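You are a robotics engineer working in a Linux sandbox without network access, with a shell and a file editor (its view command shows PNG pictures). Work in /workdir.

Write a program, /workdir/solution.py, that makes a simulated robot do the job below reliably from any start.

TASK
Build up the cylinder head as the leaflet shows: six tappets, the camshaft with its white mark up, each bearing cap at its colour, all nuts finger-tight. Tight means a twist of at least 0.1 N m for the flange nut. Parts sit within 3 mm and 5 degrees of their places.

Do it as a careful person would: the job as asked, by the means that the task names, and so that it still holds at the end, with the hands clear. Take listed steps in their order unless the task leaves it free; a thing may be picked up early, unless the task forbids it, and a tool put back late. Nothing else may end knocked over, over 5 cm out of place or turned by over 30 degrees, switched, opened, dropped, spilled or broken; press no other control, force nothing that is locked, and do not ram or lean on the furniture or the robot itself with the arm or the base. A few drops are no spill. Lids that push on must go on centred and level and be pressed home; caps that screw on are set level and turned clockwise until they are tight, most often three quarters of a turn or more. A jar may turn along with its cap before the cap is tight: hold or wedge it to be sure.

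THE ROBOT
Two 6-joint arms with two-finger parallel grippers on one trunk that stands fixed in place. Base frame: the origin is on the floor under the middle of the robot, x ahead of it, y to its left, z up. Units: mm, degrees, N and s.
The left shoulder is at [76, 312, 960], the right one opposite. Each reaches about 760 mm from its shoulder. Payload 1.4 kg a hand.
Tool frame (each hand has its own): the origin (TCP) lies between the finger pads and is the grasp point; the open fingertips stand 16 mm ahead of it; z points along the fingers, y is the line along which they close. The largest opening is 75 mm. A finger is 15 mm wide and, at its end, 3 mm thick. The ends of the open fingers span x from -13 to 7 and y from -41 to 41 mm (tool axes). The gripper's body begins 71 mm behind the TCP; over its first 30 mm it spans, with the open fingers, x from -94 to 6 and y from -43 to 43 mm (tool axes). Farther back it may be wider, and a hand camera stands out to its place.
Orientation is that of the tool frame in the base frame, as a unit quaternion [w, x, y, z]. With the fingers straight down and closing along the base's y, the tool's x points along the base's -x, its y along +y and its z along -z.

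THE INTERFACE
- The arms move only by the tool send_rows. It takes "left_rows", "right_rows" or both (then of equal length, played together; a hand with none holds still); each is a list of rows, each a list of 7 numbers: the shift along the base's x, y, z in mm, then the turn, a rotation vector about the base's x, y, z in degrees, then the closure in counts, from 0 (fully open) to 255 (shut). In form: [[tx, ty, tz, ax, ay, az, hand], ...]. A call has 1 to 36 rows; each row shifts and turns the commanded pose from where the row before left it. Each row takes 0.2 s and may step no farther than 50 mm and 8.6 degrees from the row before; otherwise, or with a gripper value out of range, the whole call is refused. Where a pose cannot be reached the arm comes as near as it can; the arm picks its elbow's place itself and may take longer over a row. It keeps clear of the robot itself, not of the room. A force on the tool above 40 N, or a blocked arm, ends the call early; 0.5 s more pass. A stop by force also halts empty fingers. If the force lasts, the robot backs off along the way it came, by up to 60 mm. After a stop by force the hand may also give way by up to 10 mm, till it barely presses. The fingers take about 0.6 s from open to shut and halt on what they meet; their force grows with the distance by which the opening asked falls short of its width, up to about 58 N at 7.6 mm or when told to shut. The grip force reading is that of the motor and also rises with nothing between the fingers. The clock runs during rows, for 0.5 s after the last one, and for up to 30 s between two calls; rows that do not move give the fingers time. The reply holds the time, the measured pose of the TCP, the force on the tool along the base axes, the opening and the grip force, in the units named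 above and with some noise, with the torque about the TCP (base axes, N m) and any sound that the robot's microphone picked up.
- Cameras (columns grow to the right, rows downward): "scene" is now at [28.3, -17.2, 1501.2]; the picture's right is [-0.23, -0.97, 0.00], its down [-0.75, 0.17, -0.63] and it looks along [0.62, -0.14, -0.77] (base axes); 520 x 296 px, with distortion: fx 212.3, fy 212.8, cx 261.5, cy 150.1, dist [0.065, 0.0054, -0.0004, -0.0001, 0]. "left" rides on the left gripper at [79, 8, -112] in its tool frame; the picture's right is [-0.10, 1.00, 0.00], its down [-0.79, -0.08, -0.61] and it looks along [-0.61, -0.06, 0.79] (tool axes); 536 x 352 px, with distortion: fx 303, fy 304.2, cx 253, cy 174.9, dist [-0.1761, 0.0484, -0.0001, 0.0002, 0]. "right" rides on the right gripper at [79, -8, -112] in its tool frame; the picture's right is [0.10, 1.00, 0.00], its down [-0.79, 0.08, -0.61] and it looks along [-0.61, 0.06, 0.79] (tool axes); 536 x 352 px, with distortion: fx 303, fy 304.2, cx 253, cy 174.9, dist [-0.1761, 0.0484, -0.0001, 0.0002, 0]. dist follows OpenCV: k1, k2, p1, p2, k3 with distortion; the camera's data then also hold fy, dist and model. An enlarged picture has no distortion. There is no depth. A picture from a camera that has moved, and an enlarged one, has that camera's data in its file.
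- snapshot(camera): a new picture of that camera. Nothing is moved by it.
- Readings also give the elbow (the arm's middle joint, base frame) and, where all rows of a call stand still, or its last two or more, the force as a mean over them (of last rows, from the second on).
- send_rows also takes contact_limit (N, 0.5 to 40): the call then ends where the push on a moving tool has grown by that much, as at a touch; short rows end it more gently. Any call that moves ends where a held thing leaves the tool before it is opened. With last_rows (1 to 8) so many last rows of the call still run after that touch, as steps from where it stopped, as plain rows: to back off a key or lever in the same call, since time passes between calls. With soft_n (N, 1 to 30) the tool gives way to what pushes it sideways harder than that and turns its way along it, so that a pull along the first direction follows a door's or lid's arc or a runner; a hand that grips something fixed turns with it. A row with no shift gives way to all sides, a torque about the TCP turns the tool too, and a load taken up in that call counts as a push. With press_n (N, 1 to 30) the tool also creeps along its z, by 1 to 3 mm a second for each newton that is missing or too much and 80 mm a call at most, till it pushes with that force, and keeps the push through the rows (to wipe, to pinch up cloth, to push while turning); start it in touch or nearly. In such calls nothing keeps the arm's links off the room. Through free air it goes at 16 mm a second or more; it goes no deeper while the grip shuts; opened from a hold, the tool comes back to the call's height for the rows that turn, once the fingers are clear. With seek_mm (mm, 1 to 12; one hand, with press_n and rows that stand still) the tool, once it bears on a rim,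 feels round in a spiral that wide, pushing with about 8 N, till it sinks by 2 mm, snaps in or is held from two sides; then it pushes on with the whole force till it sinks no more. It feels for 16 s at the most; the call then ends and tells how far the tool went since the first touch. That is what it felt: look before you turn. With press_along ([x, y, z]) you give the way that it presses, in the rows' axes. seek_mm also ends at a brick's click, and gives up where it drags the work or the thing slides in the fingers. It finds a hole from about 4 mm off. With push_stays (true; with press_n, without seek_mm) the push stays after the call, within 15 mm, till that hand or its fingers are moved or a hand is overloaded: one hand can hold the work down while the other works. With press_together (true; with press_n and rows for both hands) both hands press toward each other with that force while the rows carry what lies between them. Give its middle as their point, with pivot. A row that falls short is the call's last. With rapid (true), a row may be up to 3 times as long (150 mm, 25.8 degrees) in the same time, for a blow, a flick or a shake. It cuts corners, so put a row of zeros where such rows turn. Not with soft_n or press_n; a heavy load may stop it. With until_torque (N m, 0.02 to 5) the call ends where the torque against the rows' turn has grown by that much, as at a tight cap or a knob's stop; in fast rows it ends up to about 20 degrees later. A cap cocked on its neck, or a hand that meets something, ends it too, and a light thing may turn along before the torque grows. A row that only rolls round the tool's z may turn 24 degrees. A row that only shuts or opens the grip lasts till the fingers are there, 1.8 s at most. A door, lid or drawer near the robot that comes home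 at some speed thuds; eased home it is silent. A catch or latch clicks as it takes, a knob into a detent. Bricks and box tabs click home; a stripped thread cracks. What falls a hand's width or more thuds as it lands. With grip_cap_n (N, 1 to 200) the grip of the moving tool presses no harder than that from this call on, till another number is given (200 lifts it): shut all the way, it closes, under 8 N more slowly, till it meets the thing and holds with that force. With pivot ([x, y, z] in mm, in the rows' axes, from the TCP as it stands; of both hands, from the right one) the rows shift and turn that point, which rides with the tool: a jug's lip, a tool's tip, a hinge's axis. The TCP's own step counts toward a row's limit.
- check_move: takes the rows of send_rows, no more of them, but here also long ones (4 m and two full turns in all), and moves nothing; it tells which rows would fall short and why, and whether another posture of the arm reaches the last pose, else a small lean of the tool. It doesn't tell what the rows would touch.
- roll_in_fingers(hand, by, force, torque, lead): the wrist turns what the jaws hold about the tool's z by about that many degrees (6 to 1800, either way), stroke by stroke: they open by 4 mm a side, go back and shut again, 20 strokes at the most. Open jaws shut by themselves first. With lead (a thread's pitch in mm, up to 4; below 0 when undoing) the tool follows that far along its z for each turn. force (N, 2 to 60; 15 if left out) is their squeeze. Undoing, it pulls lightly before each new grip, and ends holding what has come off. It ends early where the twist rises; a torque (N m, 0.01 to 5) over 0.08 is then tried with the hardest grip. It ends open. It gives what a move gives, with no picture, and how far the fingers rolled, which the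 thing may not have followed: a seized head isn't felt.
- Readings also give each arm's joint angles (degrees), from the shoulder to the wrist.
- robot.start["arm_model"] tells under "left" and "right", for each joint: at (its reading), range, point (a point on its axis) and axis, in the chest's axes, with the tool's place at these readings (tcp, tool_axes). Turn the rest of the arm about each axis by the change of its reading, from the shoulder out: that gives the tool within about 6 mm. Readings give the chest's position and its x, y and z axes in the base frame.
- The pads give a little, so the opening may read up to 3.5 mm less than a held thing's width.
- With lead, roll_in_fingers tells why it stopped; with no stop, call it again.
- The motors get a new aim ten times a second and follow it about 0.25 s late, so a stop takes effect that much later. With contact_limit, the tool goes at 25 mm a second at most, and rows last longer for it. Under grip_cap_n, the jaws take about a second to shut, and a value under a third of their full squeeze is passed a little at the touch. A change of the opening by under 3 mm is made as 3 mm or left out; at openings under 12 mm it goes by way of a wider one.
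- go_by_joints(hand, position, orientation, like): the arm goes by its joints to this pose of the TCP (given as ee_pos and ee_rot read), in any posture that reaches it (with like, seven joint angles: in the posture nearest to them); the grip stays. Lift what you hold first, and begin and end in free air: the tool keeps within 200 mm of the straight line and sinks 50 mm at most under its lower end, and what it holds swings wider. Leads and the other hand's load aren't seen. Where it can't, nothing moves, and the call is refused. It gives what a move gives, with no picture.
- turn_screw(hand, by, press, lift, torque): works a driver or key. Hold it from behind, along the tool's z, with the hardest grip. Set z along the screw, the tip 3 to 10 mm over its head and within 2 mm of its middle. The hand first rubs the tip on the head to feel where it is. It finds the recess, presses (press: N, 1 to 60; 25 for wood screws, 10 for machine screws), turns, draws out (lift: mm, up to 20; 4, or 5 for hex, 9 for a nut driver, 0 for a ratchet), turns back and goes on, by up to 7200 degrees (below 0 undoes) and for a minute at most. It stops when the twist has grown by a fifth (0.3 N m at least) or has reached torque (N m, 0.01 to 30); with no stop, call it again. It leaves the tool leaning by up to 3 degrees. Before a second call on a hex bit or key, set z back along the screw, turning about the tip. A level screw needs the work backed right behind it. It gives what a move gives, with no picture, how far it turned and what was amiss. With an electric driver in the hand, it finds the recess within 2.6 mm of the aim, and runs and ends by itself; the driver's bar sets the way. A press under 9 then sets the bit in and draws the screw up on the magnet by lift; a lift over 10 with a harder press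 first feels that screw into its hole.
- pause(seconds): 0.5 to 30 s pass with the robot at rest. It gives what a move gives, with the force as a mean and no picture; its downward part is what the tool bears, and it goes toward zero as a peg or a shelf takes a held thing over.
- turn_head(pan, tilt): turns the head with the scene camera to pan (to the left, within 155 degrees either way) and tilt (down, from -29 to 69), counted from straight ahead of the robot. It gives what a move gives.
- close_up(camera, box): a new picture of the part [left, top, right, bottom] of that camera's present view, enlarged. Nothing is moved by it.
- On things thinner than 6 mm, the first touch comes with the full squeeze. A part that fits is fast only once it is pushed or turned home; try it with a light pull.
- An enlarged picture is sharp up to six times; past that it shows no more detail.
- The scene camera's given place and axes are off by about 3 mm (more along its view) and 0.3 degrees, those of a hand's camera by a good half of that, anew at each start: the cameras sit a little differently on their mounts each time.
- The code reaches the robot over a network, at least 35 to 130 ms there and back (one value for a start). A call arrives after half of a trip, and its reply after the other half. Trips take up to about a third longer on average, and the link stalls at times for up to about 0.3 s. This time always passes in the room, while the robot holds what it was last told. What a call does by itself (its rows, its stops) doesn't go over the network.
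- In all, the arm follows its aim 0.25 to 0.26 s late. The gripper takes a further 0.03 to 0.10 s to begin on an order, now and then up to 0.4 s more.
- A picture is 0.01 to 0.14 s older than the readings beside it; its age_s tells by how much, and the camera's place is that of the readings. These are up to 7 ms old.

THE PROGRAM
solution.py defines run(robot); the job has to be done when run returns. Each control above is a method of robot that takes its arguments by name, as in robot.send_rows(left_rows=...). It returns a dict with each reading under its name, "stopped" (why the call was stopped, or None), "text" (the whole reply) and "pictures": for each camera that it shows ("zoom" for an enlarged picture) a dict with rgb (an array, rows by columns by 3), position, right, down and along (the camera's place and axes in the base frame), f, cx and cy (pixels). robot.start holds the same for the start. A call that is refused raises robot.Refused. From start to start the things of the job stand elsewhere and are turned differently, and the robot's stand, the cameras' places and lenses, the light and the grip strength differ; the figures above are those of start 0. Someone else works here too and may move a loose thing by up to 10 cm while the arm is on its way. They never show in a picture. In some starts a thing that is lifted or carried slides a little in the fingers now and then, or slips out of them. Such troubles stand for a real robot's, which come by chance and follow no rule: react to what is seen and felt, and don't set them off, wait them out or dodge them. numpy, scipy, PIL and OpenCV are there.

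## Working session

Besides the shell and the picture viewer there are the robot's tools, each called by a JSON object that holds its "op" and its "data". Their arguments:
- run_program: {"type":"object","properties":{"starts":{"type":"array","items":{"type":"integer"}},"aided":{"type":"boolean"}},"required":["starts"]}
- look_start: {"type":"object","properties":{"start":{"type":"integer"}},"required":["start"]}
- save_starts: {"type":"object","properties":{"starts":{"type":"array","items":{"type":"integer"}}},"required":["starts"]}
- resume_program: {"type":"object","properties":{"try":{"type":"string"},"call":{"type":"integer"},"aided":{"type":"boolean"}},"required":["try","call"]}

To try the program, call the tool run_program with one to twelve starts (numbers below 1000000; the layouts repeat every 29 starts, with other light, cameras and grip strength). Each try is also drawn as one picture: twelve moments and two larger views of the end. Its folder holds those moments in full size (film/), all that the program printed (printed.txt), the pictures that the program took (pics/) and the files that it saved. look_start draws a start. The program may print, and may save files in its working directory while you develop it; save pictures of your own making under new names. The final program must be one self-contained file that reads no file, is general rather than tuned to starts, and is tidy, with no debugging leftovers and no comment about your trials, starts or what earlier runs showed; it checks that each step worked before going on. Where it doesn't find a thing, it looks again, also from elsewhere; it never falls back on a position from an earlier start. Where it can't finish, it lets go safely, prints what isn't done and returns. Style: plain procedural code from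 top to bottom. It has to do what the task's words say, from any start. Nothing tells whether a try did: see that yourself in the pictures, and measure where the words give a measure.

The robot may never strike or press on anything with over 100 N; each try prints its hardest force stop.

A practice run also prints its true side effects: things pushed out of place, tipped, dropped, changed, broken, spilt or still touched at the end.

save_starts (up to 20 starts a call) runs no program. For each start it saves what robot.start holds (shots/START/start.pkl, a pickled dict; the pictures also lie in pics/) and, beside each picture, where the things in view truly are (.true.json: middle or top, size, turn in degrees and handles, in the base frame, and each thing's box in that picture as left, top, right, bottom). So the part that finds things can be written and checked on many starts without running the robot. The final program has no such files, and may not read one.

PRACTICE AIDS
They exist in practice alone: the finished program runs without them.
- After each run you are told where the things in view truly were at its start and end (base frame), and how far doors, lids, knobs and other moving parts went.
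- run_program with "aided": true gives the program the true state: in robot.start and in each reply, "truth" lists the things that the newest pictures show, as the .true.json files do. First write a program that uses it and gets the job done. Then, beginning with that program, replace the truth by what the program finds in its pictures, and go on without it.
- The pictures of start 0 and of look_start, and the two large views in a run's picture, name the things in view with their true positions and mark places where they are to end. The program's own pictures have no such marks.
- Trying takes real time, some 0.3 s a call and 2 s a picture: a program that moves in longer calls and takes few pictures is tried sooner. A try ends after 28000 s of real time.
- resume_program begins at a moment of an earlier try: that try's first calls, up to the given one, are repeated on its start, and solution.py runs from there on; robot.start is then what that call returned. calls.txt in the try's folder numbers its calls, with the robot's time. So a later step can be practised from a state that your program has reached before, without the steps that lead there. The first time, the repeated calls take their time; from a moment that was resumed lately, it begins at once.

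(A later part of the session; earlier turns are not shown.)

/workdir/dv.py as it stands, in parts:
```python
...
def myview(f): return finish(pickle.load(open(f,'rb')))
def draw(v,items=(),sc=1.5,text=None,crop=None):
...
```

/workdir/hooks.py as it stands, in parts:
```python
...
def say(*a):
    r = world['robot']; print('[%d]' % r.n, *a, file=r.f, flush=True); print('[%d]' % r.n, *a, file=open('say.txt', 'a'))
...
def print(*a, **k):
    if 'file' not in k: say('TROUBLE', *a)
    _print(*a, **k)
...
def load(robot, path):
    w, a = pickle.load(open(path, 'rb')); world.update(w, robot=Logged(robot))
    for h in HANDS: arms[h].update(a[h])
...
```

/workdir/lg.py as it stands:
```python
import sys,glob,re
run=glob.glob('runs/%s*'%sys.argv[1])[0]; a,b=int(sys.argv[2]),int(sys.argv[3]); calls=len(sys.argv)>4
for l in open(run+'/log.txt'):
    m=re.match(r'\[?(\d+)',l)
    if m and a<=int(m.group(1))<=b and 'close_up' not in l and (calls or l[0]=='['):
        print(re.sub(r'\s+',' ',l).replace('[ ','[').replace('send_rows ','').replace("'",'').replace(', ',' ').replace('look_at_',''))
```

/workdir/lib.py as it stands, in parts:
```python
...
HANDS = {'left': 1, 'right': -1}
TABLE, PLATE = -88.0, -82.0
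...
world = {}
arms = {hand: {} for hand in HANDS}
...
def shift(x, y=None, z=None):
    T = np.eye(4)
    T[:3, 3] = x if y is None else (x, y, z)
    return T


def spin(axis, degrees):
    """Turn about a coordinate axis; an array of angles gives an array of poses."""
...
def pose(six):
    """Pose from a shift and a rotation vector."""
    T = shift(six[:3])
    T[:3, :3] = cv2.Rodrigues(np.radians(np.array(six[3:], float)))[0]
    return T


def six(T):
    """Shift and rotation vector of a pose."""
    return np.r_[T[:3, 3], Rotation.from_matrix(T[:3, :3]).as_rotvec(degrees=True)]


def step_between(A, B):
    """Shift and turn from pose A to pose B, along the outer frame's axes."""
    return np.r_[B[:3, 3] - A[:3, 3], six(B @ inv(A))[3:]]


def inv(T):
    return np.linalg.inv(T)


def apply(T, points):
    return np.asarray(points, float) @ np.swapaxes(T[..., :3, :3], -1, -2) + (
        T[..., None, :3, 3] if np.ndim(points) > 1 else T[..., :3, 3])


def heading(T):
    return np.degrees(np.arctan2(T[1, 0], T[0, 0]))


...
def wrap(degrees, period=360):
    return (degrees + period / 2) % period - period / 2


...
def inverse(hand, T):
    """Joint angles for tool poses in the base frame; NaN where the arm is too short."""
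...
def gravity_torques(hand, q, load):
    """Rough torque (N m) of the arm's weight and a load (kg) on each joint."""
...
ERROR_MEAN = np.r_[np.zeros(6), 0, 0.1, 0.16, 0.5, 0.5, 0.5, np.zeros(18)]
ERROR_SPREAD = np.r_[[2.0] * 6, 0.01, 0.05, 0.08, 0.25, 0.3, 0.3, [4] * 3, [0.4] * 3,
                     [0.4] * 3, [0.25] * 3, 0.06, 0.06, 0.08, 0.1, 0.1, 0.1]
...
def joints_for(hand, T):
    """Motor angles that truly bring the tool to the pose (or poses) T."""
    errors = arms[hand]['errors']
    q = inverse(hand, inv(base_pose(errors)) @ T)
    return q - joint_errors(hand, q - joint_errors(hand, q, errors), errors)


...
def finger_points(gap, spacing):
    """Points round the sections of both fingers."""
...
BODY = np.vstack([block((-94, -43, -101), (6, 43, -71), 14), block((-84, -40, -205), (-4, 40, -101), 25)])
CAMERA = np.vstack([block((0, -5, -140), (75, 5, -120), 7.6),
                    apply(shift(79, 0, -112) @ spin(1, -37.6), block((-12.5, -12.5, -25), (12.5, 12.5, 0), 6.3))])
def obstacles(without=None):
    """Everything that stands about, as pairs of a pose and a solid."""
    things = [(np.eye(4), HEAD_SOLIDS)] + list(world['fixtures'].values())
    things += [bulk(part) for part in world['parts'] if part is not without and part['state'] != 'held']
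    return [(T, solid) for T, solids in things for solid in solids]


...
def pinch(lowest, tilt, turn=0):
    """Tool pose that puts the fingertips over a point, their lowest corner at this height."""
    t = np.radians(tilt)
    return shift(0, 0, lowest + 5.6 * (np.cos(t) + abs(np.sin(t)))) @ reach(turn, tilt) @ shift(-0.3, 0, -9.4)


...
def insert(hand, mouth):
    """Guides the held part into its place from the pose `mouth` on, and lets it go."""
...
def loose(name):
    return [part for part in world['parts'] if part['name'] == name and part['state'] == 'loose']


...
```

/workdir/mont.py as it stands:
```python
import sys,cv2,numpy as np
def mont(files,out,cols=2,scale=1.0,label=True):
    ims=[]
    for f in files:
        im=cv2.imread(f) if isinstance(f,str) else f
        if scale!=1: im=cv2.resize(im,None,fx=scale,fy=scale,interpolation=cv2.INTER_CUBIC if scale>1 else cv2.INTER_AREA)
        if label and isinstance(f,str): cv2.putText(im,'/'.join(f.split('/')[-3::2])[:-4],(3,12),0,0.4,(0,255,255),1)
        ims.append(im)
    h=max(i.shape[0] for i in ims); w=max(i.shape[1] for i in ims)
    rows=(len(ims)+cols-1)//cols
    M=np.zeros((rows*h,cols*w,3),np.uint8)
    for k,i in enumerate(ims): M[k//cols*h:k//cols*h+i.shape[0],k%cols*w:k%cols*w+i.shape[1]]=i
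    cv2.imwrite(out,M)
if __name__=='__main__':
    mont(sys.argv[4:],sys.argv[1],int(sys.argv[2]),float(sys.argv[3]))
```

```bash
cd /workdir && cat > tmp/far.py <<'EOF'
from dv import *
def signed(points,around):
    room=np.full(len(points),30.)
    for T,(x,y,a,b,r,bo,top) in around:
        l=points-apply(T,(x,y,top)); f=np.abs(l[...,:2]@T[:2,:2])-(a,b)
        d=np.linalg.norm(np.maximum(f,0),axis=-1)+np.minimum(f.max(-1),0)-r
        room=np.minimum(room,np.where((d>0)&(l[...,2]>0),np.hypot(d,l[...,2]),np.maximum(d,l[...,2])).min(1))
    return room
for st,name in (('runs/035_start138/states/0534.pkl','blue cap'),('runs/035_start122/states/0427.pkl','yellow cap')):
    w,a=pickle.load(open(st,'rb')); world.update(w)
    for h in HANDS: arms[h].update(a[h])
    P=loose(name)[0]; print(name,six(P['pose']).round(), 'base',apply(inv(world['base']),P['pose'][:3,3]).round(),{k:six(v[0]).round()[[0,1,5]] for k,v in world['fixtures'].items()},[(p['name'],p['pose'][:2,3].round()) for p in world['parts'] if p['kind']=='cap'])
    around=obstacles(P); h='right'; print(arms[h]['errors'][:6])
    for turn in (0,90,180,270):
      for tilt in (30,40,45,50,55,60):
        T=P['pose']@spin(2,np.array([turn]))@pinch(6,tilt); q=joints_for(h,T)
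        az=wrap(heading(P['pose'])+turn)
        if abs(az)>100: continue
        gap=75 if turn%180 else 40
        print(round(az),tilt,q.round(),'fingers %.0f body %.0f cam %.0f'%tuple(signed(apply(T,p),around)[0] for p in (finger_points(gap,4),BODY,apply(spin(2,-5.8),CAMERA))),'table',[(apply(T,p)[...,2].min()-TABLE).round() for p in (BODY,CAMERA)])
EOF
./py tmp/far.py
```

```text
blue cap [ 201. -231.  -88.    0.    0.  110.] base [ 723. -228.  744.] {'robot': array([-522.,   -8.,    0.]), 'leaflet': array([207.,  73.,   4.]), 'cradle': array([-167., -188.,   -9.])} [('red cap', array([ 0., 80.])), ('blue cap', array([ 201., -231.])), 
[ 2.53  2.5  -9.5  -0.56 -1.78  1.79]
-70 30 [[nan nan nan nan nan nan]] fingers 30 body 30 cam 30 table [np.float64(80.0), np.float64(68.0)]
-70 40 [[nan nan nan nan nan nan]] fingers 30 body 30 cam 30 table [np.float64(72.0), np.float64(44.0)]
-70 45 [[nan nan nan nan nan nan]] fingers 30 body 30 cam 30 table [np.float64(67.0), np.float64(32.0)]
-70 50 [[nan nan nan nan nan nan]] fingers 28 body 30 cam 30 table [np.float64(61.0), np.float64(19.0)]
-70 55 [[nan nan nan nan nan nan]] fingers 24 body 28 cam 30 table [np.float64(55.0), np.float64(5.0)]
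-70 60 [[nan nan nan nan nan nan]] fingers 21 body 25 cam 30 table [np.float64(49.0), np.float64(-9.0)]
20 30 [[nan nan nan nan nan nan]] fingers 30 body 30 cam 30 table [np.float64(80.0), np.float64(68.0)]
20 40 [[nan nan nan nan nan nan]] fingers 30 body 30 cam 30 table [np.float64(72.0), np.float64(44.0)]
20 45 [[nan nan nan nan nan nan]] fingers 30 body 30 cam 30 table [np.float64(67.0), np.float64(32.0)]
20 50 [[nan nan nan nan nan nan]] fingers 30 body 30 cam 30 table [np.float64(61.0), np.float64(19.0)]
20 55 [[  4.  82.  35.  15.  79. -10.]] fingers 30 body 30 cam 30 table [np.float64(55.0), np.float64(5.0)]
20 60 [[ 4. 76. 52. -1. 78. -9.]] fingers 30 body 30 cam 30 table [np.float64(49.0), np.float64(-9.0)]
yellow cap [ 171. -396.  -88.   -0.   -0.   37.] base [ 743. -400.  744.] {'robot': array([-572.,    6.,   -0.]), 'leaflet': array([ 167., -101.,    9.]), 'cradle': array([-217., -164.,   -5.])} [('blue cap', array([  43., -226.])), ('yellow cap', array([ 171.
[ 0.37  0.48 -2.22 -1.69 -0.56  3.02]
37 30 [[nan nan nan nan nan nan]] fingers 30 body 30 cam 30 table [np.float64(80.0), np.float64(68.0)]
37 40 [[nan nan nan nan nan nan]] fingers 30 body 30 cam 30 table [np.float64(72.0), np.float64(44.0)]
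37 45 [[nan nan nan nan nan nan]] fingers 30 body 30 cam 30 table [np.float64(67.0), np.float64(32.0)]
37 50 [[nan nan nan nan nan nan]] fingers 30 body 30 cam 30 table [np.float64(61.0), np.float64(19.0)]
37 55 [[nan nan nan nan nan nan]] fingers 30 body 30 cam 30 table [np.float64(55.0), np.float64(5.0)]
37 60 [[nan nan nan nan nan nan]] fingers 30 body 30 cam 30 table [np.float64(49.0), np.float64(-10.0)]
-53 30 [[nan nan nan nan nan nan]] fingers 30 body 30 cam 30 table [np.float64(80.0), np.float64(68.0)]
-53 40 [[nan nan nan nan nan nan]] fingers 30 body 30 cam 30 table [np.float64(72.0), np.float64(44.0)]
-53 45 [[nan nan nan nan nan nan]] fingers 30 body 30 cam 30 table [np.float64(67.0), np.float64(32.0)]
-53 50 [[nan nan nan nan nan nan]] fingers 30 body 30 cam 30 table [np.float64(61.0), np.float64(19.0)]
-53 55 [[nan nan nan nan nan nan]] fingers 28 body 30 cam 30 table [np.float64(55.0), np.float64(5.0)]
-53 60 [[nan nan nan nan nan nan]] fingers 26 body 30 cam 30 table [np.float64(49.0), np.float64(-10.0)]
```

```bash
cd /workdir && cat > tmp/far2.py <<'EOF'
from dv import *
np.set_printoptions(precision=1,suppress=True,linewidth=200)
for run in sorted(glob.glob('runs/035_*')):
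    sts=sorted(glob.glob(run+'/states/*.pkl'))
    for st in (sts[0],sts[-1]):
        w,a=pickle.load(open(st,'rb'))
        for h in ('right',): e=a[h]['errors']; print(run[-3:],st[-8:-4],h[0],e[:6],e[7:12].round(2).tolist(),e[12:18],e[18:24])
w,a=pickle.load(open('runs/035_start138/states/0534.pkl','rb')); world.update(w)
T=inv(world['base'])@loose('blue cap')[0]['pose']@spin(2,270)@pinch(6,55)
print(six(T),inverse('right',T))
EOF
./py tmp/far2.py
```

```text
116 0034 r [ 0.2 -0.3 -1.   0.3 -0.4  2.4] [0.1, 0.15, 0.48, 0.56, 0.5] [-2.3  0.   1.6 -0.3 -0.1 -0.1] [ 0.2  0.2 -0.1  0.1 -0.1 -0. ]
116 0915 r [-0.1  0.7 -0.8  1.3 -0.5  2.3] [0.04, 0.02, 0.26, 0.79, 0.34] [-1.   1.3 -1.8 -0.1 -0.7 -0.1] [-0.1 -0.   0.   0.1 -0.1  0.1]
121 0037 r [ 1.2 -1.3 -0.2 -0.7  1.3 -0.6] [0.08, 0.16, 0.46, 0.56, 0.5] [-3.3  0.  -0.7 -0.2 -0.2 -0.1] [ 0.3  0.1 -0.1 -0.  -0.2 -0. ]
121 1784 r [ 0.7 -1.2  0.2 -0.5  1.4 -1. ] [0.1, 0.11, 0.06, 0.55, 0.5] [-4.7  3.7  1.9  0.  -0.3 -0.2] [-0.1  0.3 -0.  -0.3 -0.4 -0.1]
122 0036 r [ 0.5 -1.4 -1.2 -1.8 -0.1  2.8] [0.08, 0.14, 0.37, 0.6, 0.5] [-11.2  -1.6  -3.7  -0.1  -0.1  -0.6] [ 0.3  0.3 -0.1  0.1 -0.2 -0.1]
122 0427 r [ 0.4  0.5 -2.2 -1.7 -0.6  3. ] [0.04, 0.11, 0.39, 0.64, 0.5] [-13.6  -3.4  -2.3  -0.5  -0.5  -0.7] [ 0.2  0.6 -0.3  0.  -0.3 -0.1]
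129 0036 r [-0.6 -0.5 -0.1  0.5 -0.5  1. ] [0.09, 0.16, 0.46, 0.56, 0.5] [ 0.1 -0.3  0.6 -0.3 -0.2 -0. ] [ 0.2  0.1 -0.1 -0.1 -0.1 -0. ]
129 1293 r [-0.2  0.6 -0.   1.2 -0.8  1.7] [0.02, 0.0, 0.38, 0.4, 0.54] [ 1.4 -4.9 -3.3 -0.7 -0.6 -0. ] [ 0.  -0.   0.1 -0.2 -0.2  0. ]
131 0035 r [ 0.8  0.1 -0.9 -1.3  0.8 -2. ] [0.08, 0.16, 0.48, 0.54, 0.5] [ 1.   2.3 -0.5 -0.3 -0.1  0.1] [ 0.2  0.1 -0.1  0.1 -0.1 -0.1]
131 1419 r [ 0.4  0.2 -0.4  0.   1.  -2.3] [0.04, 0.05, 0.25, 0.69, 0.49] [ 2.6  5.8 -6.9  0.2 -0.7  0.2] [-0.6 -0.1  0.3  0.1 -0.2 -0. ]
132 0035 r [ 0.2 -0.6 -0.7 -0.2  1.1  1.1] [0.08, 0.16, 0.45, 0.55, 0.5] [ 1.5  1.2  0.2 -0.3 -0.2  0.1] [ 0.1  0.1 -0.1 -0.1 -0.  -0. ]
132 1074 r [ 0.1 -0.   0.4 -0.1  0.9  1.3] [0.04, 0.06, 0.25, 0.53, 0.5] [ 3.8  0.9 -0.4 -0.3 -0.8  0.1] [-0.  -0.   0.3 -0.2 -0.   0. ]
137 0038 r [-0.7 -0.1 -1.4  2.5 -0.3 -2.5] [0.09, 0.15, 0.53, 0.54, 0.5] [ 5.2  1.2  5.  -0.5 -0.3  0.2] [ 0.2  0.  -0.1 -0.2 -0.  -0.1]
137 1183 r [-0.2  0.9 -3.   3.9 -0.1 -1.8] [0.09, 0.13, 0.55, 0.73, 0.5] [ 8.3 -3.9  3.7 -0.3 -0.5  0.4] [ 0.1  0.1 -0.1 -0.1 -0.2 -0. ]
138 0036 r [ 1.6 -1.7 -2.3 -3.9 -0.8  1.4] [0.08, 0.11, 0.23, 0.54, 0.5] [-21.5  -3.3  -8.4   0.2  -0.1  -1.1] [ 0.3  0.6 -0.1  0.5 -0.6 -0.2]
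138 0534 r [ 2.5  2.5 -9.5 -0.6 -1.8  1.8] [0.01, 0.05, 0.33, 0.39, 0.5] [-31.1 -15.2 -17.5  -0.4  -0.1  -1.7] [-0.4  0.2  0.6  1.  -0.  -0.1]
[ 715.8 -230.1  763.1  -21.1  123.6   11.4] [ 3.3 69.6 61.  -4.6 76.6 -9.2]
```

```bash
cd /workdir && N=14 C=200 ./py lg.py 035_start138 1 40; grep "sight right" runs/035_start138/say.txt | sed 's/  */ /g' | awk '{ if ($0 ~ /chi [0-9][0-9]/) print }' | cut -c1-170 | head -24; N=14 C=200 ./py lg.py 035_start122 1 40 | grep sight
```

```text
[6] find_head [522.18 3.07 833.12 0.31 0.05 -0.02] 
[13] recognise {camshaft: [[-167 -188]] cap: [[84 -350] [201 -231] [-23 -316]] tappet: [[68 354] [-89 248] [-74 192] [20 206] [24 270] [-59 326]] nut: [[-29 243] [-186 327] [-205 254] [-187 215] [-201
[14] find_fingers True [77.63 8.63 -111.87 -28.46 -31.31 91.74] 
[18] sight left 45 0.69 [1.7 1.7 14.1 1.5 -1.6 -2.5] chi 3.5 q [31. 27. 79. 48. 92. 5.] 
[21] sight left 18 0.67 [1. 1.9 0.7 -0. 0.1 0.3] chi 6.6 q [27. 37. 70. 50. 76. -27.] 
[26] find_fingers True [80.27 -9.06 -111.34 -30.51 -27.76 81.07] 
[29] sight right 45 0.65 [-8.2 19. 26.9 5.8 -7. -0.2] chi 31.1 q [31. 27. 79. 48. 92. 5.] 
[32] sight right 18 0.59 [-2.2 -6.4 -4.2 0.4 0.5 -0.4] chi 44.6 q [26. 45. 58. 62. 77. -32.] 
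[36] STEP tappet (0 100) 37.8 
[37] route ===== tappet [-59. 326.] -> [0. 100.] left az 90 tilt -10 via None 
[29] sight right 45 0.65 [-8.2 19. 26.9 5.8 -7. -0.2] chi 31.1 q [31. 27. 79. 48. 92. 5.]
[32] sight right 18 0.59 [-2.2 -6.4 -4.2 0.4 0.5 -0.4] chi 44.6 q [ 26. 45. 58. 62. 77. -32.]
[184] sight right 18 0.55 [-10.6 -8. -3.9 0.3 -0.2 -0.3] chi 113.3 q [ 21. 63. 33. 71. 51. -62.]
[223] sight right 18 0.58 [ 1.5 0.1 2.4 0.1 -0.4 0.1] chi 22.4 q [ 23. 46. 63. 43. 61. -38.]
[226] sight right 8 0.52 [-1.4 -0.4 1.6 0.1 0. 0.1] chi 23.7 q [ 23. 48. 66. 38. 60. -38.]
[327] sight right 18 0.54 [1. 2.8 0.1 0.2 0.3 0.4] chi 33.7 q [ 13. 60. 37. 76. 49. -72.]
[330] sight right 8 0.51 [-0.9 3.1 1.3 0.1 -0. 0.3] chi 29.4 q [ 13. 57. 48. 68. 49. -73.]
[17] sight left 45 0.72 [3. -0.7 9.5 -0.9 0.7 -3.6] chi 7.6 q [28. 38. 61. 53. 91. 3.] 
[20] sight left 18 0.7 [1. 2. 1.3 -0.1 -0. 0.3] chi 7.8 q [26. 50. 46. 61. 79. -28.] 
[29] sight right 45 0.72 [-3.7 6.8 20.3 3.4 -3.8 -2.4] chi 11.7 q [28. 37. 63. 53. 91. 2.] 
[32] sight right 18 0.66 [-0.3 -4.1 -1. -0.1 0.1 -0.4] chi 16.4 q [23. 51. 47. 65. 75. -37.] 
```

```bash
cd /workdir && cat src/3_see.py
```

```text
# ---------------------------------------------------------------- pictures

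def camera_in_base(picture):
    u, _, v = np.linalg.svd(np.stack([picture['right'], picture['down'], picture['along']], 1))
    T = shift(picture['position'])
    T[:3, :3] = u @ v
    return T


def pixels(view, points):
    """Image places of points given in the camera's frame."""
    return points[..., :2] / np.maximum(points[..., 2:], 1) * view['f'] + view['centre']


def project(view, points):
    return pixels(view, apply(inv(view['pose']), points))


def blot(view, points):
    """Bars the part of a view that the hull of these points covers."""
    hull = cv2.convexHull(np.clip(project(view, points), -9000, 9000).astype(np.int32))
    cv2.fillConvexPoly(view['barred'], hull, 1)


def take(camera, around=None, width=None):
    """An enlarged view, `width` mm wide, round a point; the whole view if none is given."""
    lens = world['lenses'][camera]
    rows, columns = lens['rgb'].shape[:2]
    box = [0, 0, columns, rows]
    if around is not None:
        at = apply(inv(world['scene'] if camera == 'scene' else camera_pose(camera)), around)
        u, v = at[:2] / at[2] * np.polyval([lens['dist'][1], lens['dist'][0], 1], min(1, (at[:2] ** 2).sum() / at[2] ** 2))
        half = np.clip(width / 2 * lens['f'] / at[2], columns / 12, columns / 2) * np.array([1, rows / columns])
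        middle = np.clip((lens['cx'] + lens['f'] * u, lens['cy'] + lens['f'] * v), half, (columns, rows) - half)
        box = [int(round(edge)) for edge in (*(middle - half), *(middle + half))]
    picture = world['robot'].close_up(camera=camera, box=box)['pictures']['zoom']
    rgb = np.asarray(picture['rgb'], np.float32) / 255
    view = dict(camera=camera, f=picture['f'], centre=np.array([picture['cx'], picture['cy']]),
                rgb=rgb, smooth=cv2.GaussianBlur(np.sqrt(rgb), (0, 0), 0.7), barred=np.zeros(rgb.shape[:2], np.uint8))
    if camera == 'scene':
        view['pose'] = world['scene'] = world['base'] @ camera_in_base(picture)
        return view
    view.update(pose=camera_pose(camera), tool=tool_pose(camera), gap=arms[camera]['gap'])
    for side, (a, b) in itertools.product((-1, 1), zip(FINGER, FINGER[1:])):
        blot(view, apply(view['tool'], [(x, side * (view['gap'] / 2 + y), z) for z, back, front, thick in (a, b)
                                        for x in (back - 1, front + 1) for y in (-0.7, thick + 1)]))
    blot(view, apply(view['tool'], list(itertools.product((-80, 10), (-65, 65), (-54, -100)))))
    return view


# ---------------------------------------------------------------- fitting outlines
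# A model is a function that gives, for an eye at some place in the thing's own frame,
# the points of the edges in sight and the direction of the edge at each.

def segment(a, b, n):
    a, b = np.array(a, float), np.array(b, float)
    return np.c_[a + (np.arange(n)[:, None] + 0.7) / (n + 0.4) * (b - a), np.tile((b - a) / np.linalg.norm(b - a), (n, 1))]


def polyline(corners, spacing):
    return np.vstack([segment(a, b, max(1, round(np.linalg.norm(np.subtract(a, b)) / spacing)))
                      for a, b in zip(corners, corners[1:])])


def rectangle(a, b, spacing):
    """The rectangle with these opposite corners, square to an axis."""
    axis = np.flatnonzero(np.not_equal(a, b))[0]
    c, d = list(a), list(b)
    c[axis], d[axis] = b[axis], a[axis]
    return polyline([a, c, b, d, a], spacing)


def arc(centre, radius, n, middle=0, span=360):
    a = np.radians(middle + span * ((np.arange(n) + 0.5) / n - 0.5))
    return np.c_[centre + radius * np.c_[np.cos(a), np.sin(a), 0 * a], -np.sin(a), np.cos(a), 0 * a]


def bearing(eye, centre=(0, 0)):
    return np.degrees(np.arctan2(eye[1] - centre[1], eye[0] - centre[0]))


def flanks(centre, radius, low, high, eye, n):
    """The two outlines of an upright cylinder."""
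    off = np.degrees(np.arccos(min(1, radius / np.hypot(*(eye[:2] - centre)))))
    feet = arc((*centre, 0), radius, 2, bearing(eye, centre), 4 * off)[:, :3]
    return np.vstack([segment(foot + (0, 0, low), foot + (0, 0, high), n) for foot in feet])


def moved(T, edges):
    return np.c_[apply(T, edges[:, :3]), edges[:, 3:] @ T[:3, :3].T]


def in_sight(edges, eye, boxes):
    """Leaves out the points that lie behind boxes, each given by two opposite corners."""
    boxes, points = np.array(boxes, float), edges[:, None, :3]
    ray = eye - points
    ray = np.where(np.abs(ray) < 1e-6, 1e-6, ray) / np.linalg.norm(ray, axis=2, keepdims=True)
    a = (np.minimum(boxes[:, :3], boxes[:, 3:]) + 0.3 - points) / ray
    b = (np.maximum(boxes[:, :3], boxes[:, 3:]) - 0.3 - points) / ray
    enter, leave = np.minimum(a, b).max(2), np.maximum(a, b).min(2)
    return edges[~((leave > np.maximum(enter, 0) + 0.5) & (leave > 2.5)).any(1)]


def past_disc(edges, eye, radius, low, high):
    """Leaves out the points that lie behind a disc round the z axis."""
    at, ray = edges[:, :3], eye - edges[:, :3] + 1e-6
    enter, leave = np.sort(((low + 0.3, high - 0.3) - at[:, 2:]) / ray[:, 2:], 1).clip(0).T
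    nearest = np.clip(-(at * ray)[:, :2].sum(1) / (ray[:, :2] ** 2).sum(1), enter, leave)
    return edges[(leave == 0) | (np.linalg.norm((at + nearest[:, None] * ray)[:, :2], axis=1) > radius - 0.3)]


def outline_in(view, model, T):
    """A model's points that a view shows, with their image places and edge normals."""
    to_camera = inv(view['pose']) @ T
    edges = model(inv(to_camera)[:3, 3])
    seen = moved(to_camera, edges)
    uv = pixels(view, seen[:, :3])
    along = pixels(view, seen[:, :3] + 0.1 * seen[:, 3:]) - uv
    length = np.linalg.norm(along, axis=1)
    size = np.array(view['barred'].shape[::-1])
    ok = (seen[:, 2] > 20) & (uv > 4).all(1) & (uv < size - 5).all(1) & (length * seen[:, 2] > 0.012 * view['f'])
    ok[ok] = view['barred'][uv[ok, 1].astype(int), uv[ok, 0].astype(int)] == 0
    return edges[ok, :3], uv[ok], along[ok, ::-1] * (-1, 1) / length[ok, None]


def sample(image, uv):
    uv = uv.astype(np.float32)
    return cv2.remap(image, uv[..., 0], uv[..., 1], cv2.INTER_LINEAR, borderMode=cv2.BORDER_REPLICATE)


def edges_near(view, uv, normal, reach_px):
    """The four strongest edges across each point: their offsets and how much each counts."""
    offsets = np.arange(-reach_px - 1, reach_px + 1.01, 0.5)
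    across = uv[:, None] + offsets[:, None] * normal[:, None]
    profile = sum(sample(view['smooth'], across + k * normal[:, None, ::-1] * (1, -1)) for k in (-1.5, 0, 1.5)) / 3
    slope = np.linalg.norm(profile[:, 2:] - profile[:, :-2], axis=2)
    a, b, c = slope[:, :-2], slope[:, 1:-1], slope[:, 2:]
    strength = np.where((b >= c) & (b > a) & (b > 0.01), b, 0)
    offsets = offsets[2:-2] + 0.25 * (a - c) / np.minimum(a - 2 * b + c, -1e-9)
    best = np.argsort(-strength, 1)[:, :4]
    strength = np.take_along_axis(strength, best, 1)
    return (np.where(strength > 0, np.take_along_axis(offsets, best, 1), 0),
            strength / (strength + 0.03) * np.sqrt(strength / (strength[:, :1] + 1e-9)))


def fit(views, model, start, doubt, T=None, blurs=(3, 1.7, 1), edge_error=0.0):
    """Draws a model onto the edges in the views, from pose T, held to `start` by `doubt`.

    Returns the pose, its covariance and the share of the outline that lies on edges."""
    T = start if T is None else T
    prior, information, support = inv(doubt), inv(doubt), 0.0
    for blur in blurs:
        found = []
        for view in views:
            points, uv, normal = outline_in(view, model, T)
            if len(points) > 3:
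                offsets, worth = edges_near(view, uv, normal, int(2 * blur + 1.5))
                found.append((view, points, normal, (uv * normal).sum(1)[:, None] + offsets, worth))
        if not found:
            return T, doubt, 0.0
        for _ in range(4):
            information, pull, weights = prior, -prior @ six(inv(start) @ T), []
            for view, points, normal, targets, worth in found:
                to_camera = inv(view['pose']) @ T
                seen = apply(to_camera, points)
                misses = targets - (pixels(view, seen) * normal).sum(1)[:, None]
                votes = worth * np.exp(-0.5 * (misses / blur) ** 2)
                miss, weight = misses[np.arange(len(votes)), votes.argmax(1)], votes.max(1)
                slope = np.c_[normal, -(normal * seen[:, :2]).sum(1) / seen[:, 2]] * view['f'] / seen[:, 2:] @ to_camera[:3, :3]
                J = np.c_[slope, np.radians(np.cross(points, slope))]
                sure = weight / (blur ** 2 + (edge_error * view['f'] / seen[:, 2]) ** 2)
                information = information + J.T * sure @ J
                pull = pull + J.T @ (sure * miss)
                weights.append(weight)
            T = T @ pose(np.linalg.solve(information, pull))
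        support = np.concatenate(weights).mean()
    return T, inv(information), support


def likely_places(view, model, T, within, count):
    """Slides a model's outline over a view by up to `within` mm; the best poses."""
    points, uv, normal = outline_in(view, model, T)
    if len(points) < 8:
        return []
    scale = view['f'] / np.median(apply(inv(view['pose']) @ T, points)[:, 2])
    stride = max(1.5, within * scale / 22)
    soft = cv2.GaussianBlur(view['smooth'], (0, 0), 0.7 * stride)
    grid = np.arange(-within * scale, within * scale + stride, stride)
    slides = np.stack(np.meshgrid(grid, grid), -1).reshape(-1, 2)
    thin = slice(None, None, len(points) // 200 + 1)
    at, across = uv[thin, None] + slides, stride * normal[thin, None]
    slope = np.linalg.norm(sample(soft, at + across) - sample(soft, at - across), axis=2)
    score = (slope / (slope + 0.05)).mean(0).reshape(len(grid), -1)
    peaks = np.flatnonzero(score == cv2.dilate(score, np.ones((3, 3))))
    peaks = peaks[np.argsort(-score.flat[peaks])[:count]]
    return [shift(view['pose'][:3, :2] @ slides[k] / scale) @ T for k in peaks]


def find(views, model, start, doubt, within, variants=(np.eye(4),), count=3, blurs=(4, 2.5, 1.5, 1)):
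    """Like fit, but searches first; `variants` are other attitudes to try."""
    tries = [T for variant in variants for T in likely_places(views[0], model, start @ variant, within, count)]
    fits = [fit(views, model, start, doubt, T, blurs) for T in tries]
    return max(fits, key=lambda result: result[2], default=(start, doubt, 0.0))


def spread(*deviations, about=np.eye(4)):
    """A covariance from deviations along and about the world's axes, for a thing at pose `about`."""
    A = np.kron(np.eye(2), about[:3, :3])
    return A.T @ np.diag(np.array(deviations, float) ** 2) @ A
```

```bash
cd /workdir && cat dv.py | head -40; cat > tmp/cal0.py <<'EOF'
from dv import *
import re,os
data={}
for run in sorted(glob.glob('runs/03[35]_*')):
    w,a=pickle.load(open(sorted(glob.glob(run+'/states/*.pkl'))[0],'rb'))
    name=''
    for l in open(run+'/say.txt'):
        if ' STEP ' in l: name=l.split()[2]
        m=re.match(r'\[(\d+)\] sight (\w+) (\d+) ([\d.]+) \[([^\]]*)\]',l)
        if m and float(m[4])>0.5 and int(m[3])>=8 and name!='camshaft' and os.path.exists(run+'/my/%04d.pkl'%int(m[1])):
            v=pickle.load(open(run+'/my/%04d.pkl'%int(m[1]),'rb'))
            s=np.array(m[5].split(),float); T=v['tool']; T=shift(T[:3,3])@pose(s)@shift(-T[:3,3])@T
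            cam=T@inv(v['tool'])@v['pose']
            data.setdefault((run[5:],m[2]),dict(base=w['base'],mount=a[m[2]]['mount'],obs=[]))['obs'].append((int(m[1]),v['q'],cam))
pickle.dump(data,open('tmp/cal.pkl','wb')); print({k:len(v['obs']) for k,v in data.items()})
EOF
C=900 ./py tmp/cal0.py
```

```text
import sys; sys.path.insert(0,'/workdir')
import lib; from lib import *
import json,pickle,glob
from mont import mont
np.set_printoptions(precision=2,suppress=True,linewidth=200)
def finish(v):
    v['rgb']=np.asarray(v['rgb'],'f4')/255; v['smooth']=cv2.GaussianBlur(np.sqrt(v['rgb']),(0,0),.7); H,W=v['rgb'].shape[:2]
    v['barred']=np.unpackbits(v['barred'])[:H*W].reshape(H,W) if 'barred' in v else np.zeros((H,W),'u1'); return v
def oldview(f):
    j=json.load(open(f+'.json')); return finish(dict(camera='scene',f=j['f'],centre=np.array([j['cx'],j['cy']]),rgb=cv2.imread(f+'.png')[:,:,::-1],pose=camera_in_base(j)))
def myview(f): return finish(pickle.load(open(f,'rb')))
def draw(v,items=(),sc=1.5,text=None,crop=None):
    im=cv2.resize((v['rgb'][:,:,::-1]*255).astype('u1'),None,fx=sc,fy=sc,interpolation=cv2.INTER_CUBIC); pts=[]
    for k,(model,T) in enumerate(items):
        uv=outline_in(v,model,T)[1] if callable(model) else project(v,apply(T,model)); pts.append(uv)
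        for u in uv: cv2.circle(im,tuple(np.clip((u+.5)*sc*16-8,-1e6,1e6).astype(int)),14,[(0,255,0),(255,0,255),(0,0,255),(255,255,0)][k%4],-1,cv2.LINE_AA,4)
    if crop: im=cv2.getRectSubPix(im,crop,tuple(((pts[0].max(0)+pts[0].min(0))/2*sc).astype(float)))
    if v['camera']!='scene': im=im[::-1,::-1].copy()
    if text is not None: cv2.putText(im,str(text),(4,16),0,.5,(0,255,255),1)
    return im
def truths(s):
    T={}
    for c in ['scene','left','right']:
        for t in json.load(open(f'/workdir/shots/{s%29}/pics/000_{c}.true.json'))['things']: T[(t['name'],tuple(t['centre']))]=t
    return list(T.values())
def bundle(items,make,g,doubt,stages=((2.5,1.5),(1.5,1),(1,),(1,),(1,)),reg=.05,fixed=()):
    """items: list of [views,start,T]; make(g,item)->model. Refines the params g."""
    keys=[k for k in g if k not in fixed]
    for blurs in stages:
        N=np.eye(len(keys))*reg; rhs=np.zeros(len(keys)); sups=[]
        for it in items:
            model=make(g,it); it[2],cov,sup=fit(it[0],model,it[1],doubt,it[2],blurs); T=it[2]; sups.append(sup); A=[];B=[];b=[];blur=blurs[-1]
            for v in it[0]:
                M=inv(v['pose'])@T; eye=inv(M)[:3,3]; E=model(eye); pts,uv,n=outline_in(v,model,T)
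                if len(pts)<4: continue
                idx=np.abs(E[None,:,:3]-pts[:,None]).sum(2).argmin(1); dP=[]
                for k in keys:
                    E2=make({**g,k:g[k]+1e-4},it)(eye); dP.append((E2[idx,:3]-pts)/1e-4 if len(E2)==len(E) else 0*pts)
                off,w=edges_near(v,uv,n,int(2*blur+1.5)); vo=w*np.exp(-.5*(off/blur)**2); r=off[np.arange(len(off)),vo.argmax(1)]; sw=np.sqrt(vo.max(1))[:,None]/blur
                seen=apply(M,pts); sl=np.c_[n,-(n*seen[:,:2]).sum(1)/seen[:,2]]*v['f']/seen[:,2:]@M[:3,:3]
{('033_start100', 'left'): 14, ('033_start100', 'right'): 23, ('033_start107', 'left'): 8, ('033_start107', 'right'): 31, ('033_start108', 'left'): 10, ('033_start108', 'right'): 3, ('033_start109', 'left'): 10, ('033_start109', 'right'): 3, ('033_start115', 'left'): 6, ('033_start115', 'right'): 33, ('033_start58', 'left'): 3, ('033_start58', 'right'): 2, ('033_start63', 'left'): 9, ('033_start63', 'right'): 5, ('033_start95', 'left'): 15, ('033_start95', 'right'): 26, ('035_start116', 'left'): 12, ('035_start116', 'right'): 17, ('035_start121', 'left'): 19, ('035_start121', 'right'): 19, ('035_start122', 'left'): 15, ('035_start122', 'right'): 6, ('035_start129', 'left'): 14, ('035_start129', 'right'): 26, ('035_start131', 'left'): 16, ('035_start131', 'right'): 23, ('035_start132', 'left'): 14, ('035_start132', 'right'): 26, ('035_start137', 'left'): 34, ('035_start137', 'right'): 5, 
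```

```bash
cd /workdir && cat > tmp/cal1.py <<'EOF'
from dv import *
import sys
data=pickle.load(open('tmp/cal.pkl','rb'))
def fk(hand,q,geo):
    s=HANDS[hand]
    chain = (((60, 300 * s, 960), 2, -s * q[..., 0]), ((20, 0, 0), 1, q[..., 1]),((0, 0, 264), 1, q[..., 2]), ((-60, 0, 245), 1, q[..., 3]),((0, 0, 74), 0, s * (90 - q[..., 4])), ((0, 0, 35.3), 2, -s * q[..., 5]))
    T=np.eye(4)
    for j,(o,ax,an) in enumerate(chain): T=T@shift(o)@pose(geo[j])@spin(ax,an)
    return T@shift(44,0,131)
def predict(d,hand,Q,tau,p):
    e=p[:24]; gain=p[24:30]; geo=p[30:66].reshape(6,6); s1=p[66:72]; c1=p[72:78]
    q=Q+e[:6]+e[6:12]*tau+gain*(Q-(25,50,60,50,90,0))+s1*np.sin(np.radians(Q))+c1*np.cos(np.radians(Q))
    return d['base']@shift(0,0,960)@pose(e[12:18])@shift(0,0,-960)@fk(hand,q,geo)@pose(e[18:24])@d['mount']
def sp(gain=0,lin=0,ang=0,har=0,mount=1,off=2):
    s=ERROR_SPREAD[:24].copy(); s[18:24]*=mount; s[:6]=off
    return np.r_[s,[gain]*6,([lin]*3+[ang]*3)*6,[har]*12]
mean=np.r_[ERROR_MEAN[:24],np.zeros(54)]
W=np.array([1,1,1,5,5,5.])
def solve(d,hand,S,idx=None):
    obs=d['obs'] if idx is None else [d['obs'][i] for i in idx]
    Q=np.array([o[1] for o in obs]); C=np.array([o[2] for o in obs]); tau=gravity_torques(hand,Q,0); use=np.flatnonzero(S); x=np.zeros(len(use))
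    def res(x):
        p=mean.copy(); p[use]+=x*S[use]; P=predict(d,hand,Q,tau,p); D=C@inv(P)
        return (np.c_[C[:,:3,3]-P[:,:3,3],Rotation.from_matrix(D[:,:3,:3]).as_rotvec(degrees=True)]*W).ravel()
    for _ in range(3):
        r=res(x); J=np.array([(res(x+1e-3*k)-r)/1e-3 for k in np.eye(len(x))]).T
        A=J.T@J+np.eye(len(x)); x=x-np.linalg.solve(A,J.T@r+x)
    r=res(x); p=mean.copy(); p[use]+=x*S[use]
    return p,r@r+x@x+np.linalg.slogdet(A)[1],np.sqrt((r**2).mean()),x@x
if __name__=='__main__':
  models=dict(now=sp(),gain=sp(gain=.02),lin=sp(lin=2),ang=sp(ang=.5),har=sp(har=2),mount=sp(mount=4),off=sp(off=4))
  print(list(models)); tot=0
  for k,d in data.items():
    if len(d['obs'])<12 and '138' not in k[0]: continue
    R=[solve(d,k[1],S) for S in models.values()]; tot=tot+np.array([r[1] for r in R])
    print(k[0][-3:],k[1][0],len(d['obs']),[int(r[1]) for r in R],'rms %.2f'%R[0][2],'prior %d'%R[0][3])
  print(tot)
EOF
./py tmp/cal1.py
```

```text
['now', 'gain', 'lin', 'ang', 'har', 'mount', 'off']
100 l 14 [93, 108, 97, 101, 119, 99, 100] rms 0.61 prior 4
100 r 23 [171, 181, 174, 164, 198, 179, 178] rms 0.81 prior 11
107 r 31 [170, 186, 177, 175, 201, 180, 176] rms 0.68 prior 10
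115 r 33 [202, 206, 210, 195, 226, 210, 209] rms 0.78 prior 6
t95 l 15 [90, 107, 95, 95, 119, 100, 97] rms 0.48 prior 9
t95 r 26 [166, 179, 174, 170, 195, 174, 174] rms 0.74 prior 12
116 l 12 [107, 113, 107, 112, 122, 110, 111] rms 0.76 prior 10
116 r 17 [171, 181, 176, 162, 193, 179, 178] rms 1.03 prior 4
121 l 19 [117, 131, 126, 126, 145, 128, 124] rms 0.63 prior 8
121 r 19 [143, 159, 151, 152, 162, 151, 150] rms 0.79 prior 8
122 l 15 [131, 145, 135, 138, 157, 137, 133] rms 0.80 prior 13
129 l 14 [94, 109, 98, 102, 122, 103, 101] rms 0.61 prior 3
129 r 26 [179, 189, 184, 181, 206, 188, 186] rms 0.79 prior 11
131 l 16 [125, 139, 131, 126, 153, 133, 131] rms 0.75 prior 11
131 r 23 [157, 171, 161, 167, 181, 163, 164] rms 0.77 prior 10
132 l 14 [102, 116, 107, 110, 129, 108, 110] rms 0.68 prior 4
132 r 26 [165, 177, 172, 172, 189, 175, 173] rms 0.76 prior 5
137 l 34 [188, 182, 187, 184, 198, 196, 196] rms 0.71 prior 9
138 l 14 [101, 112, 105, 106, 126, 107, 106] rms 0.62 prior 7
138 r 7 [255, 234, 195, 256, 232, 238, 252] rms 1.48 prior 114
[2937.51 3136.21 2973.49 3004.18 3382.42 3067.1  3057.79]
```

```bash
cd /workdir && cat > tmp/cal2.py <<'EOF'
import sys; sys.path.insert(0,'tmp')
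from cal1 import *
np.set_printoptions(precision=1,suppress=True,linewidth=200)
for k in (('035_start138','right'),('035_start122','right')):
    d=data[k]
    print(k,[(o[0],o[1].round().astype(int).tolist()) for o in d['obs']])
    for name,sl,v in (('off',slice(0,6),10),('give',slice(6,12),2),('basepos',slice(12,15),50),('baserot',slice(15,18),5),('mountpos',slice(18,21),20),('mountrot',slice(21,24),5),('gain',slice(24,30),.2)):
        S=sp(); S[sl]=v; p,c,r,x=solve(d,k[1],S); print(name,int(c),'rms %.2f'%r,int(x),p[sl].round(2).tolist(),p[:6])
EOF
C=330 ./py tmp/cal2.py; cat > tmp/x.py <<'EOF'
from dv import *
w,a=pickle.load(open('runs/035_start138/states/0036.pkl','rb')); world.update(w)
data=pickle.load(open('tmp/cal.pkl','rb'))[('035_start138','right')]
ims=[]
for n,q,cam in data['obs'][:4]:
    v=myview('runs/035_start138/my/%04d.pkl'%n); v['pose']=cam; ims.append(cv2.resize(draw(v,[(head_model,np.eye(4))],1.0,n),(700,460)))
cv2.imwrite('tmp/a.png',np.vstack([np.hstack(ims[:2]),np.hstack(ims[2:])]))
EOF
./py tmp/x.py
```

```text
('035_start138', 'right') [(29, [31, 27, 79, 48, 92, 5]), (32, [26, 45, 58, 62, 77, -32]), (184, [21, 63, 33, 71, 51, -62]), (223, [23, 46, 63, 43, 61, -38]), (226, [23, 48, 66, 38, 60, -38]), (327, [13, 60, 37, 76, 49, -72]), (330, [13, 57, 48, 68, 49, -73])]
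off 259 rms 1.44 104 [1.4, 1.49, -8.09, -1.21, -1.45, 0.64] [ 1.4  1.5 -8.1 -1.2 -1.5  0.6]
give 252 rms 1.45 99 [0.0, -0.02, -0.79, 0.06, 0.27, 0.5] [ 1.3  1.7 -2.1 -1.8 -1.6  0.6]
basepos 168 rms 1.40 23 [-45.46, 0.7, -13.29] [-1.   1.3 -8.  -1.1 -1.6  0.1]
baserot 187 rms 1.43 41 [0.23, -0.37, -7.6] [ 6.7  2.2 -7.3 -2.2 -1.5  0.2]
mountpos 228 rms 1.57 60 [1.74, 10.48, 6.61] [ 0.5 -2.2 -4.5 -1.7 -1.2 -0.1]
mountrot 249 rms 1.49 93 [0.62, -0.18, -5.41] [ 1.1 -0.5 -5.8 -1.6 -1.4  5.7]
gain 252 rms 1.29 93 [-0.01, -0.04, -0.06, -0.0, -0.01, 0.01] [ 0.8 -0.8 -4.4 -3.1 -2.   0.4]
('035_start122', 'right') [(29, [28, 37, 63, 53, 91, 2]), (32, [23, 51, 47, 65, 75, -37]), (196, [22, 51, 59, 35, 65, -32]), (199, [22, 52, 63, 30, 65, -32]), (289, [12, 63, 32, 71, 49, -76]), (292, [12, 64, 38, 65, 48, -77])]
off 100 rms 0.65 18 [0.27, -0.71, -1.67, -1.93, -0.57, 2.89] [ 0.3 -0.7 -1.7 -1.9 -0.6  2.9]
give 94 rms 0.59 19 [0.0, 0.05, -0.09, 0.0, 1.79, 0.54] [ 0.2 -0.3 -0.  -1.8 -0.8  2.7]
basepos 82 rms 0.63 7 [-19.41, -1.67, 0.72] [-0.6 -0.1 -2.1 -2.  -0.5  2.6]
baserot 80 rms 0.60 8 [-0.58, -0.71, -3.2] [ 2.6  0.2 -2.  -2.1 -0.8  2.8]
mountpos 87 rms 0.63 10 [1.28, 5.59, 0.41] [-0.2 -2.2 -0.1 -1.9 -0.3  2.4]
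mountrot 96 rms 0.63 21 [-0.0, -0.23, -2.09] [ 0.  -1.2 -1.1 -1.8 -0.4  4.6]
gain 112 rms 0.52 16 [0.02, -0.01, -0.02, -0.0, -0.0, 0.0] [ 0.2 -1.6 -0.7 -2.3 -0.4  2.6]
```

View /workdir/tmp/a.png

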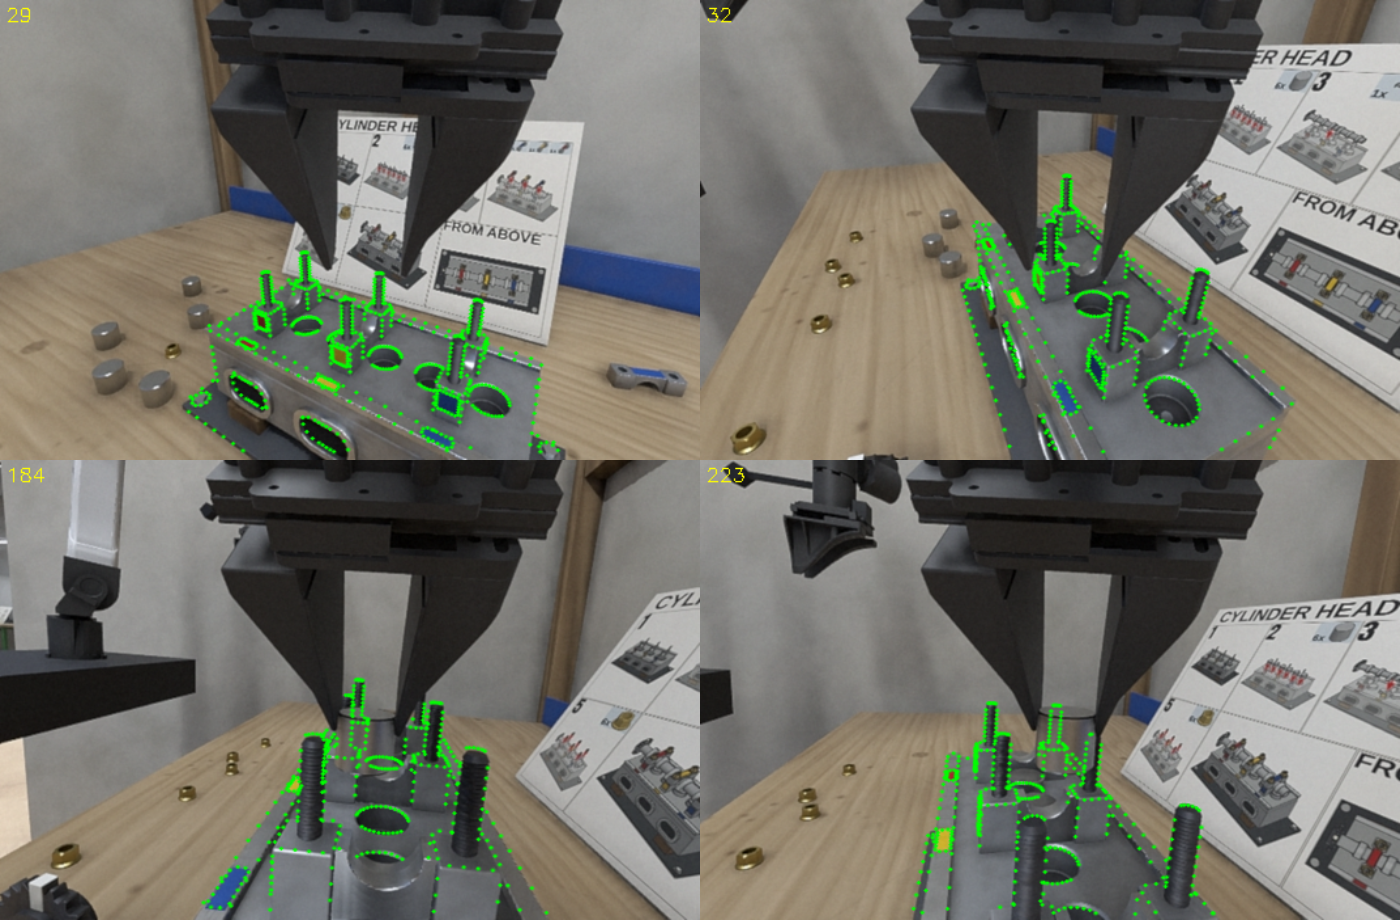

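```bash
cd /workdir && cat > tmp/cal2.py <<'EOF'
import sys; sys.path.insert(0,'tmp')
from cal1 import *
np.set_printoptions(precision=1,suppress=True,linewidth=200)
names=['off%d'%j for j in range(1,7)]+['give%d'%j for j in range(1,7)]+['base'+a for a in 'x y z rx ry rz'.split()]+['mount'+a for a in 'x y z rx ry rz'.split()]+['gain%d'%j for j in range(1,7)]+['J%d%s'%(j,a) for j in range(1,7) for a in 'x y z rx ry rz'.split()]
for k in (('035_start138','right'),('035_start122','right')):
    d=data[k]; out=[]
    for i,n in enumerate(names):
        S=sp(); S[i]=.2 if 'gain' in n else 2 if 'give' in n else 6 if 'r' in n[-2:] or 'off' in n else 30
        p,c,r,x=solve(d,k[1],S); out.append((int(c),n,round(float(p[i]),2),round(float(r),2)))
    print(sorted(out)[:9])
d=data[('035_start138','right')]
S=sp(); S[12:15]=50; p,c,r,x=solve(d,'right',S)
Q=np.array([o[1] for o in d['obs']]); P=predict(d,'right',Q,gravity_torques('right',Q,0),p)
for o,T in zip(d['obs'],P): print(o[0],step_between(T,o[2]))
EOF
C=330 ./py tmp/cal2.py; sed -n 1,6p runs/035_start138/log.txt | cut -c1-100; grep -m2 "^2[789] " runs/035_start138/log.txt | cut -c1-300; ls runs/035_start138 runs/035_start138/pics | head -20
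```

```text
[(165, 'J1x', -46.25, 1.43), (165, 'basex', -47.06, 1.43), (179, 'baserz', -7.65, 1.43), (200, 'J2x', -25.91, 1.46), (209, 'J4z', -18.25, 1.44), (215, 'J3z', -12.75, 1.43), (228, 'mounty', 8.82, 1.55), (232, 'J5x', 11.23, 1.54), (232, 'J6x', 11.23, 1.54)]
[(73, 'J1x', -18.96, 0.63), (73, 'basex', -19.29, 0.63), (75, 'baserz', -3.18, 0.63), (79, 'mounty', 5.42, 0.63), (84, 'gain1', 0.02, 0.58), (84, 'give5', 1.88, 0.62), (85, 'J6rz', 2.58, 0.66), (85, 'give1', 0.0, 0.66), (85, 'give4', -0.31, 0.64)]
29 [ 1.   0.4 -2.4  0.  -0.1  0. ]
32 [ 3.6  0.9  1.3 -0.2  0.4 -0.2]
184 [-4.  -3.1 -1.8  0.1  0.3 -0.2]
223 [-0.4 -0.6  0.8  0.1 -0.4 -0.1]
226 [-0.9 -0.6  1.4  0.1 -0.1 -0. ]
327 [ 0.6  0.8 -0.4  0.   0.1  0.3]
330 [ 0.2  2.2  1.2 -0.  -0.2  0.2]
1 go_by_joints {'hand': 'left', 'position': [230.0, 500.0, 1020.0], 'like': [-43.063199613778956, 5.
2 go_by_joints {'hand': 'right', 'position': [230.0, -500.0, 1020.0], 'like': [-43.063199613778956, 
3 turn_head {'pan': 0, 'tilt': 57} t 3.7 []
4 close_up {'camera': 'scene', 'box': [0, 0, 520, 296]} t None 
5 close_up {'camera': 'scene', 'box': [156, 73, 367, 193]} t None 
6 close_up {'camera': 'scene', 'box': [215, 113, 307, 165]} t None 
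27 send_rows {'right_rows': 16} t 27.2 ([450.6, -63.3, 950.2], [-4.8, -2.9, -1.8], [0.0, 0.04, 0.04], 30.0, 0.1, [32, 27, 0, 79, 48, 92, 5]) []
28 send_rows {'right_rows': 1} t 27.9 ([451.1, -63.4, 950.4], [-4.1, -2.1, -1.7], [0.01, 0.08, 0.05], 30.0, 0.0, [32, 27, 0, 79, 48, 92, 6]) []
runs/035_start138:
calls.txt
film
film.png
log.txt
my
pics
printed.txt
say.txt
solution.py
states

runs/035_start138/pics:
000_left.json
000_left.png
000_right.json
000_right.png
000_scene.json
000_scene.png
004_zoom.json
```

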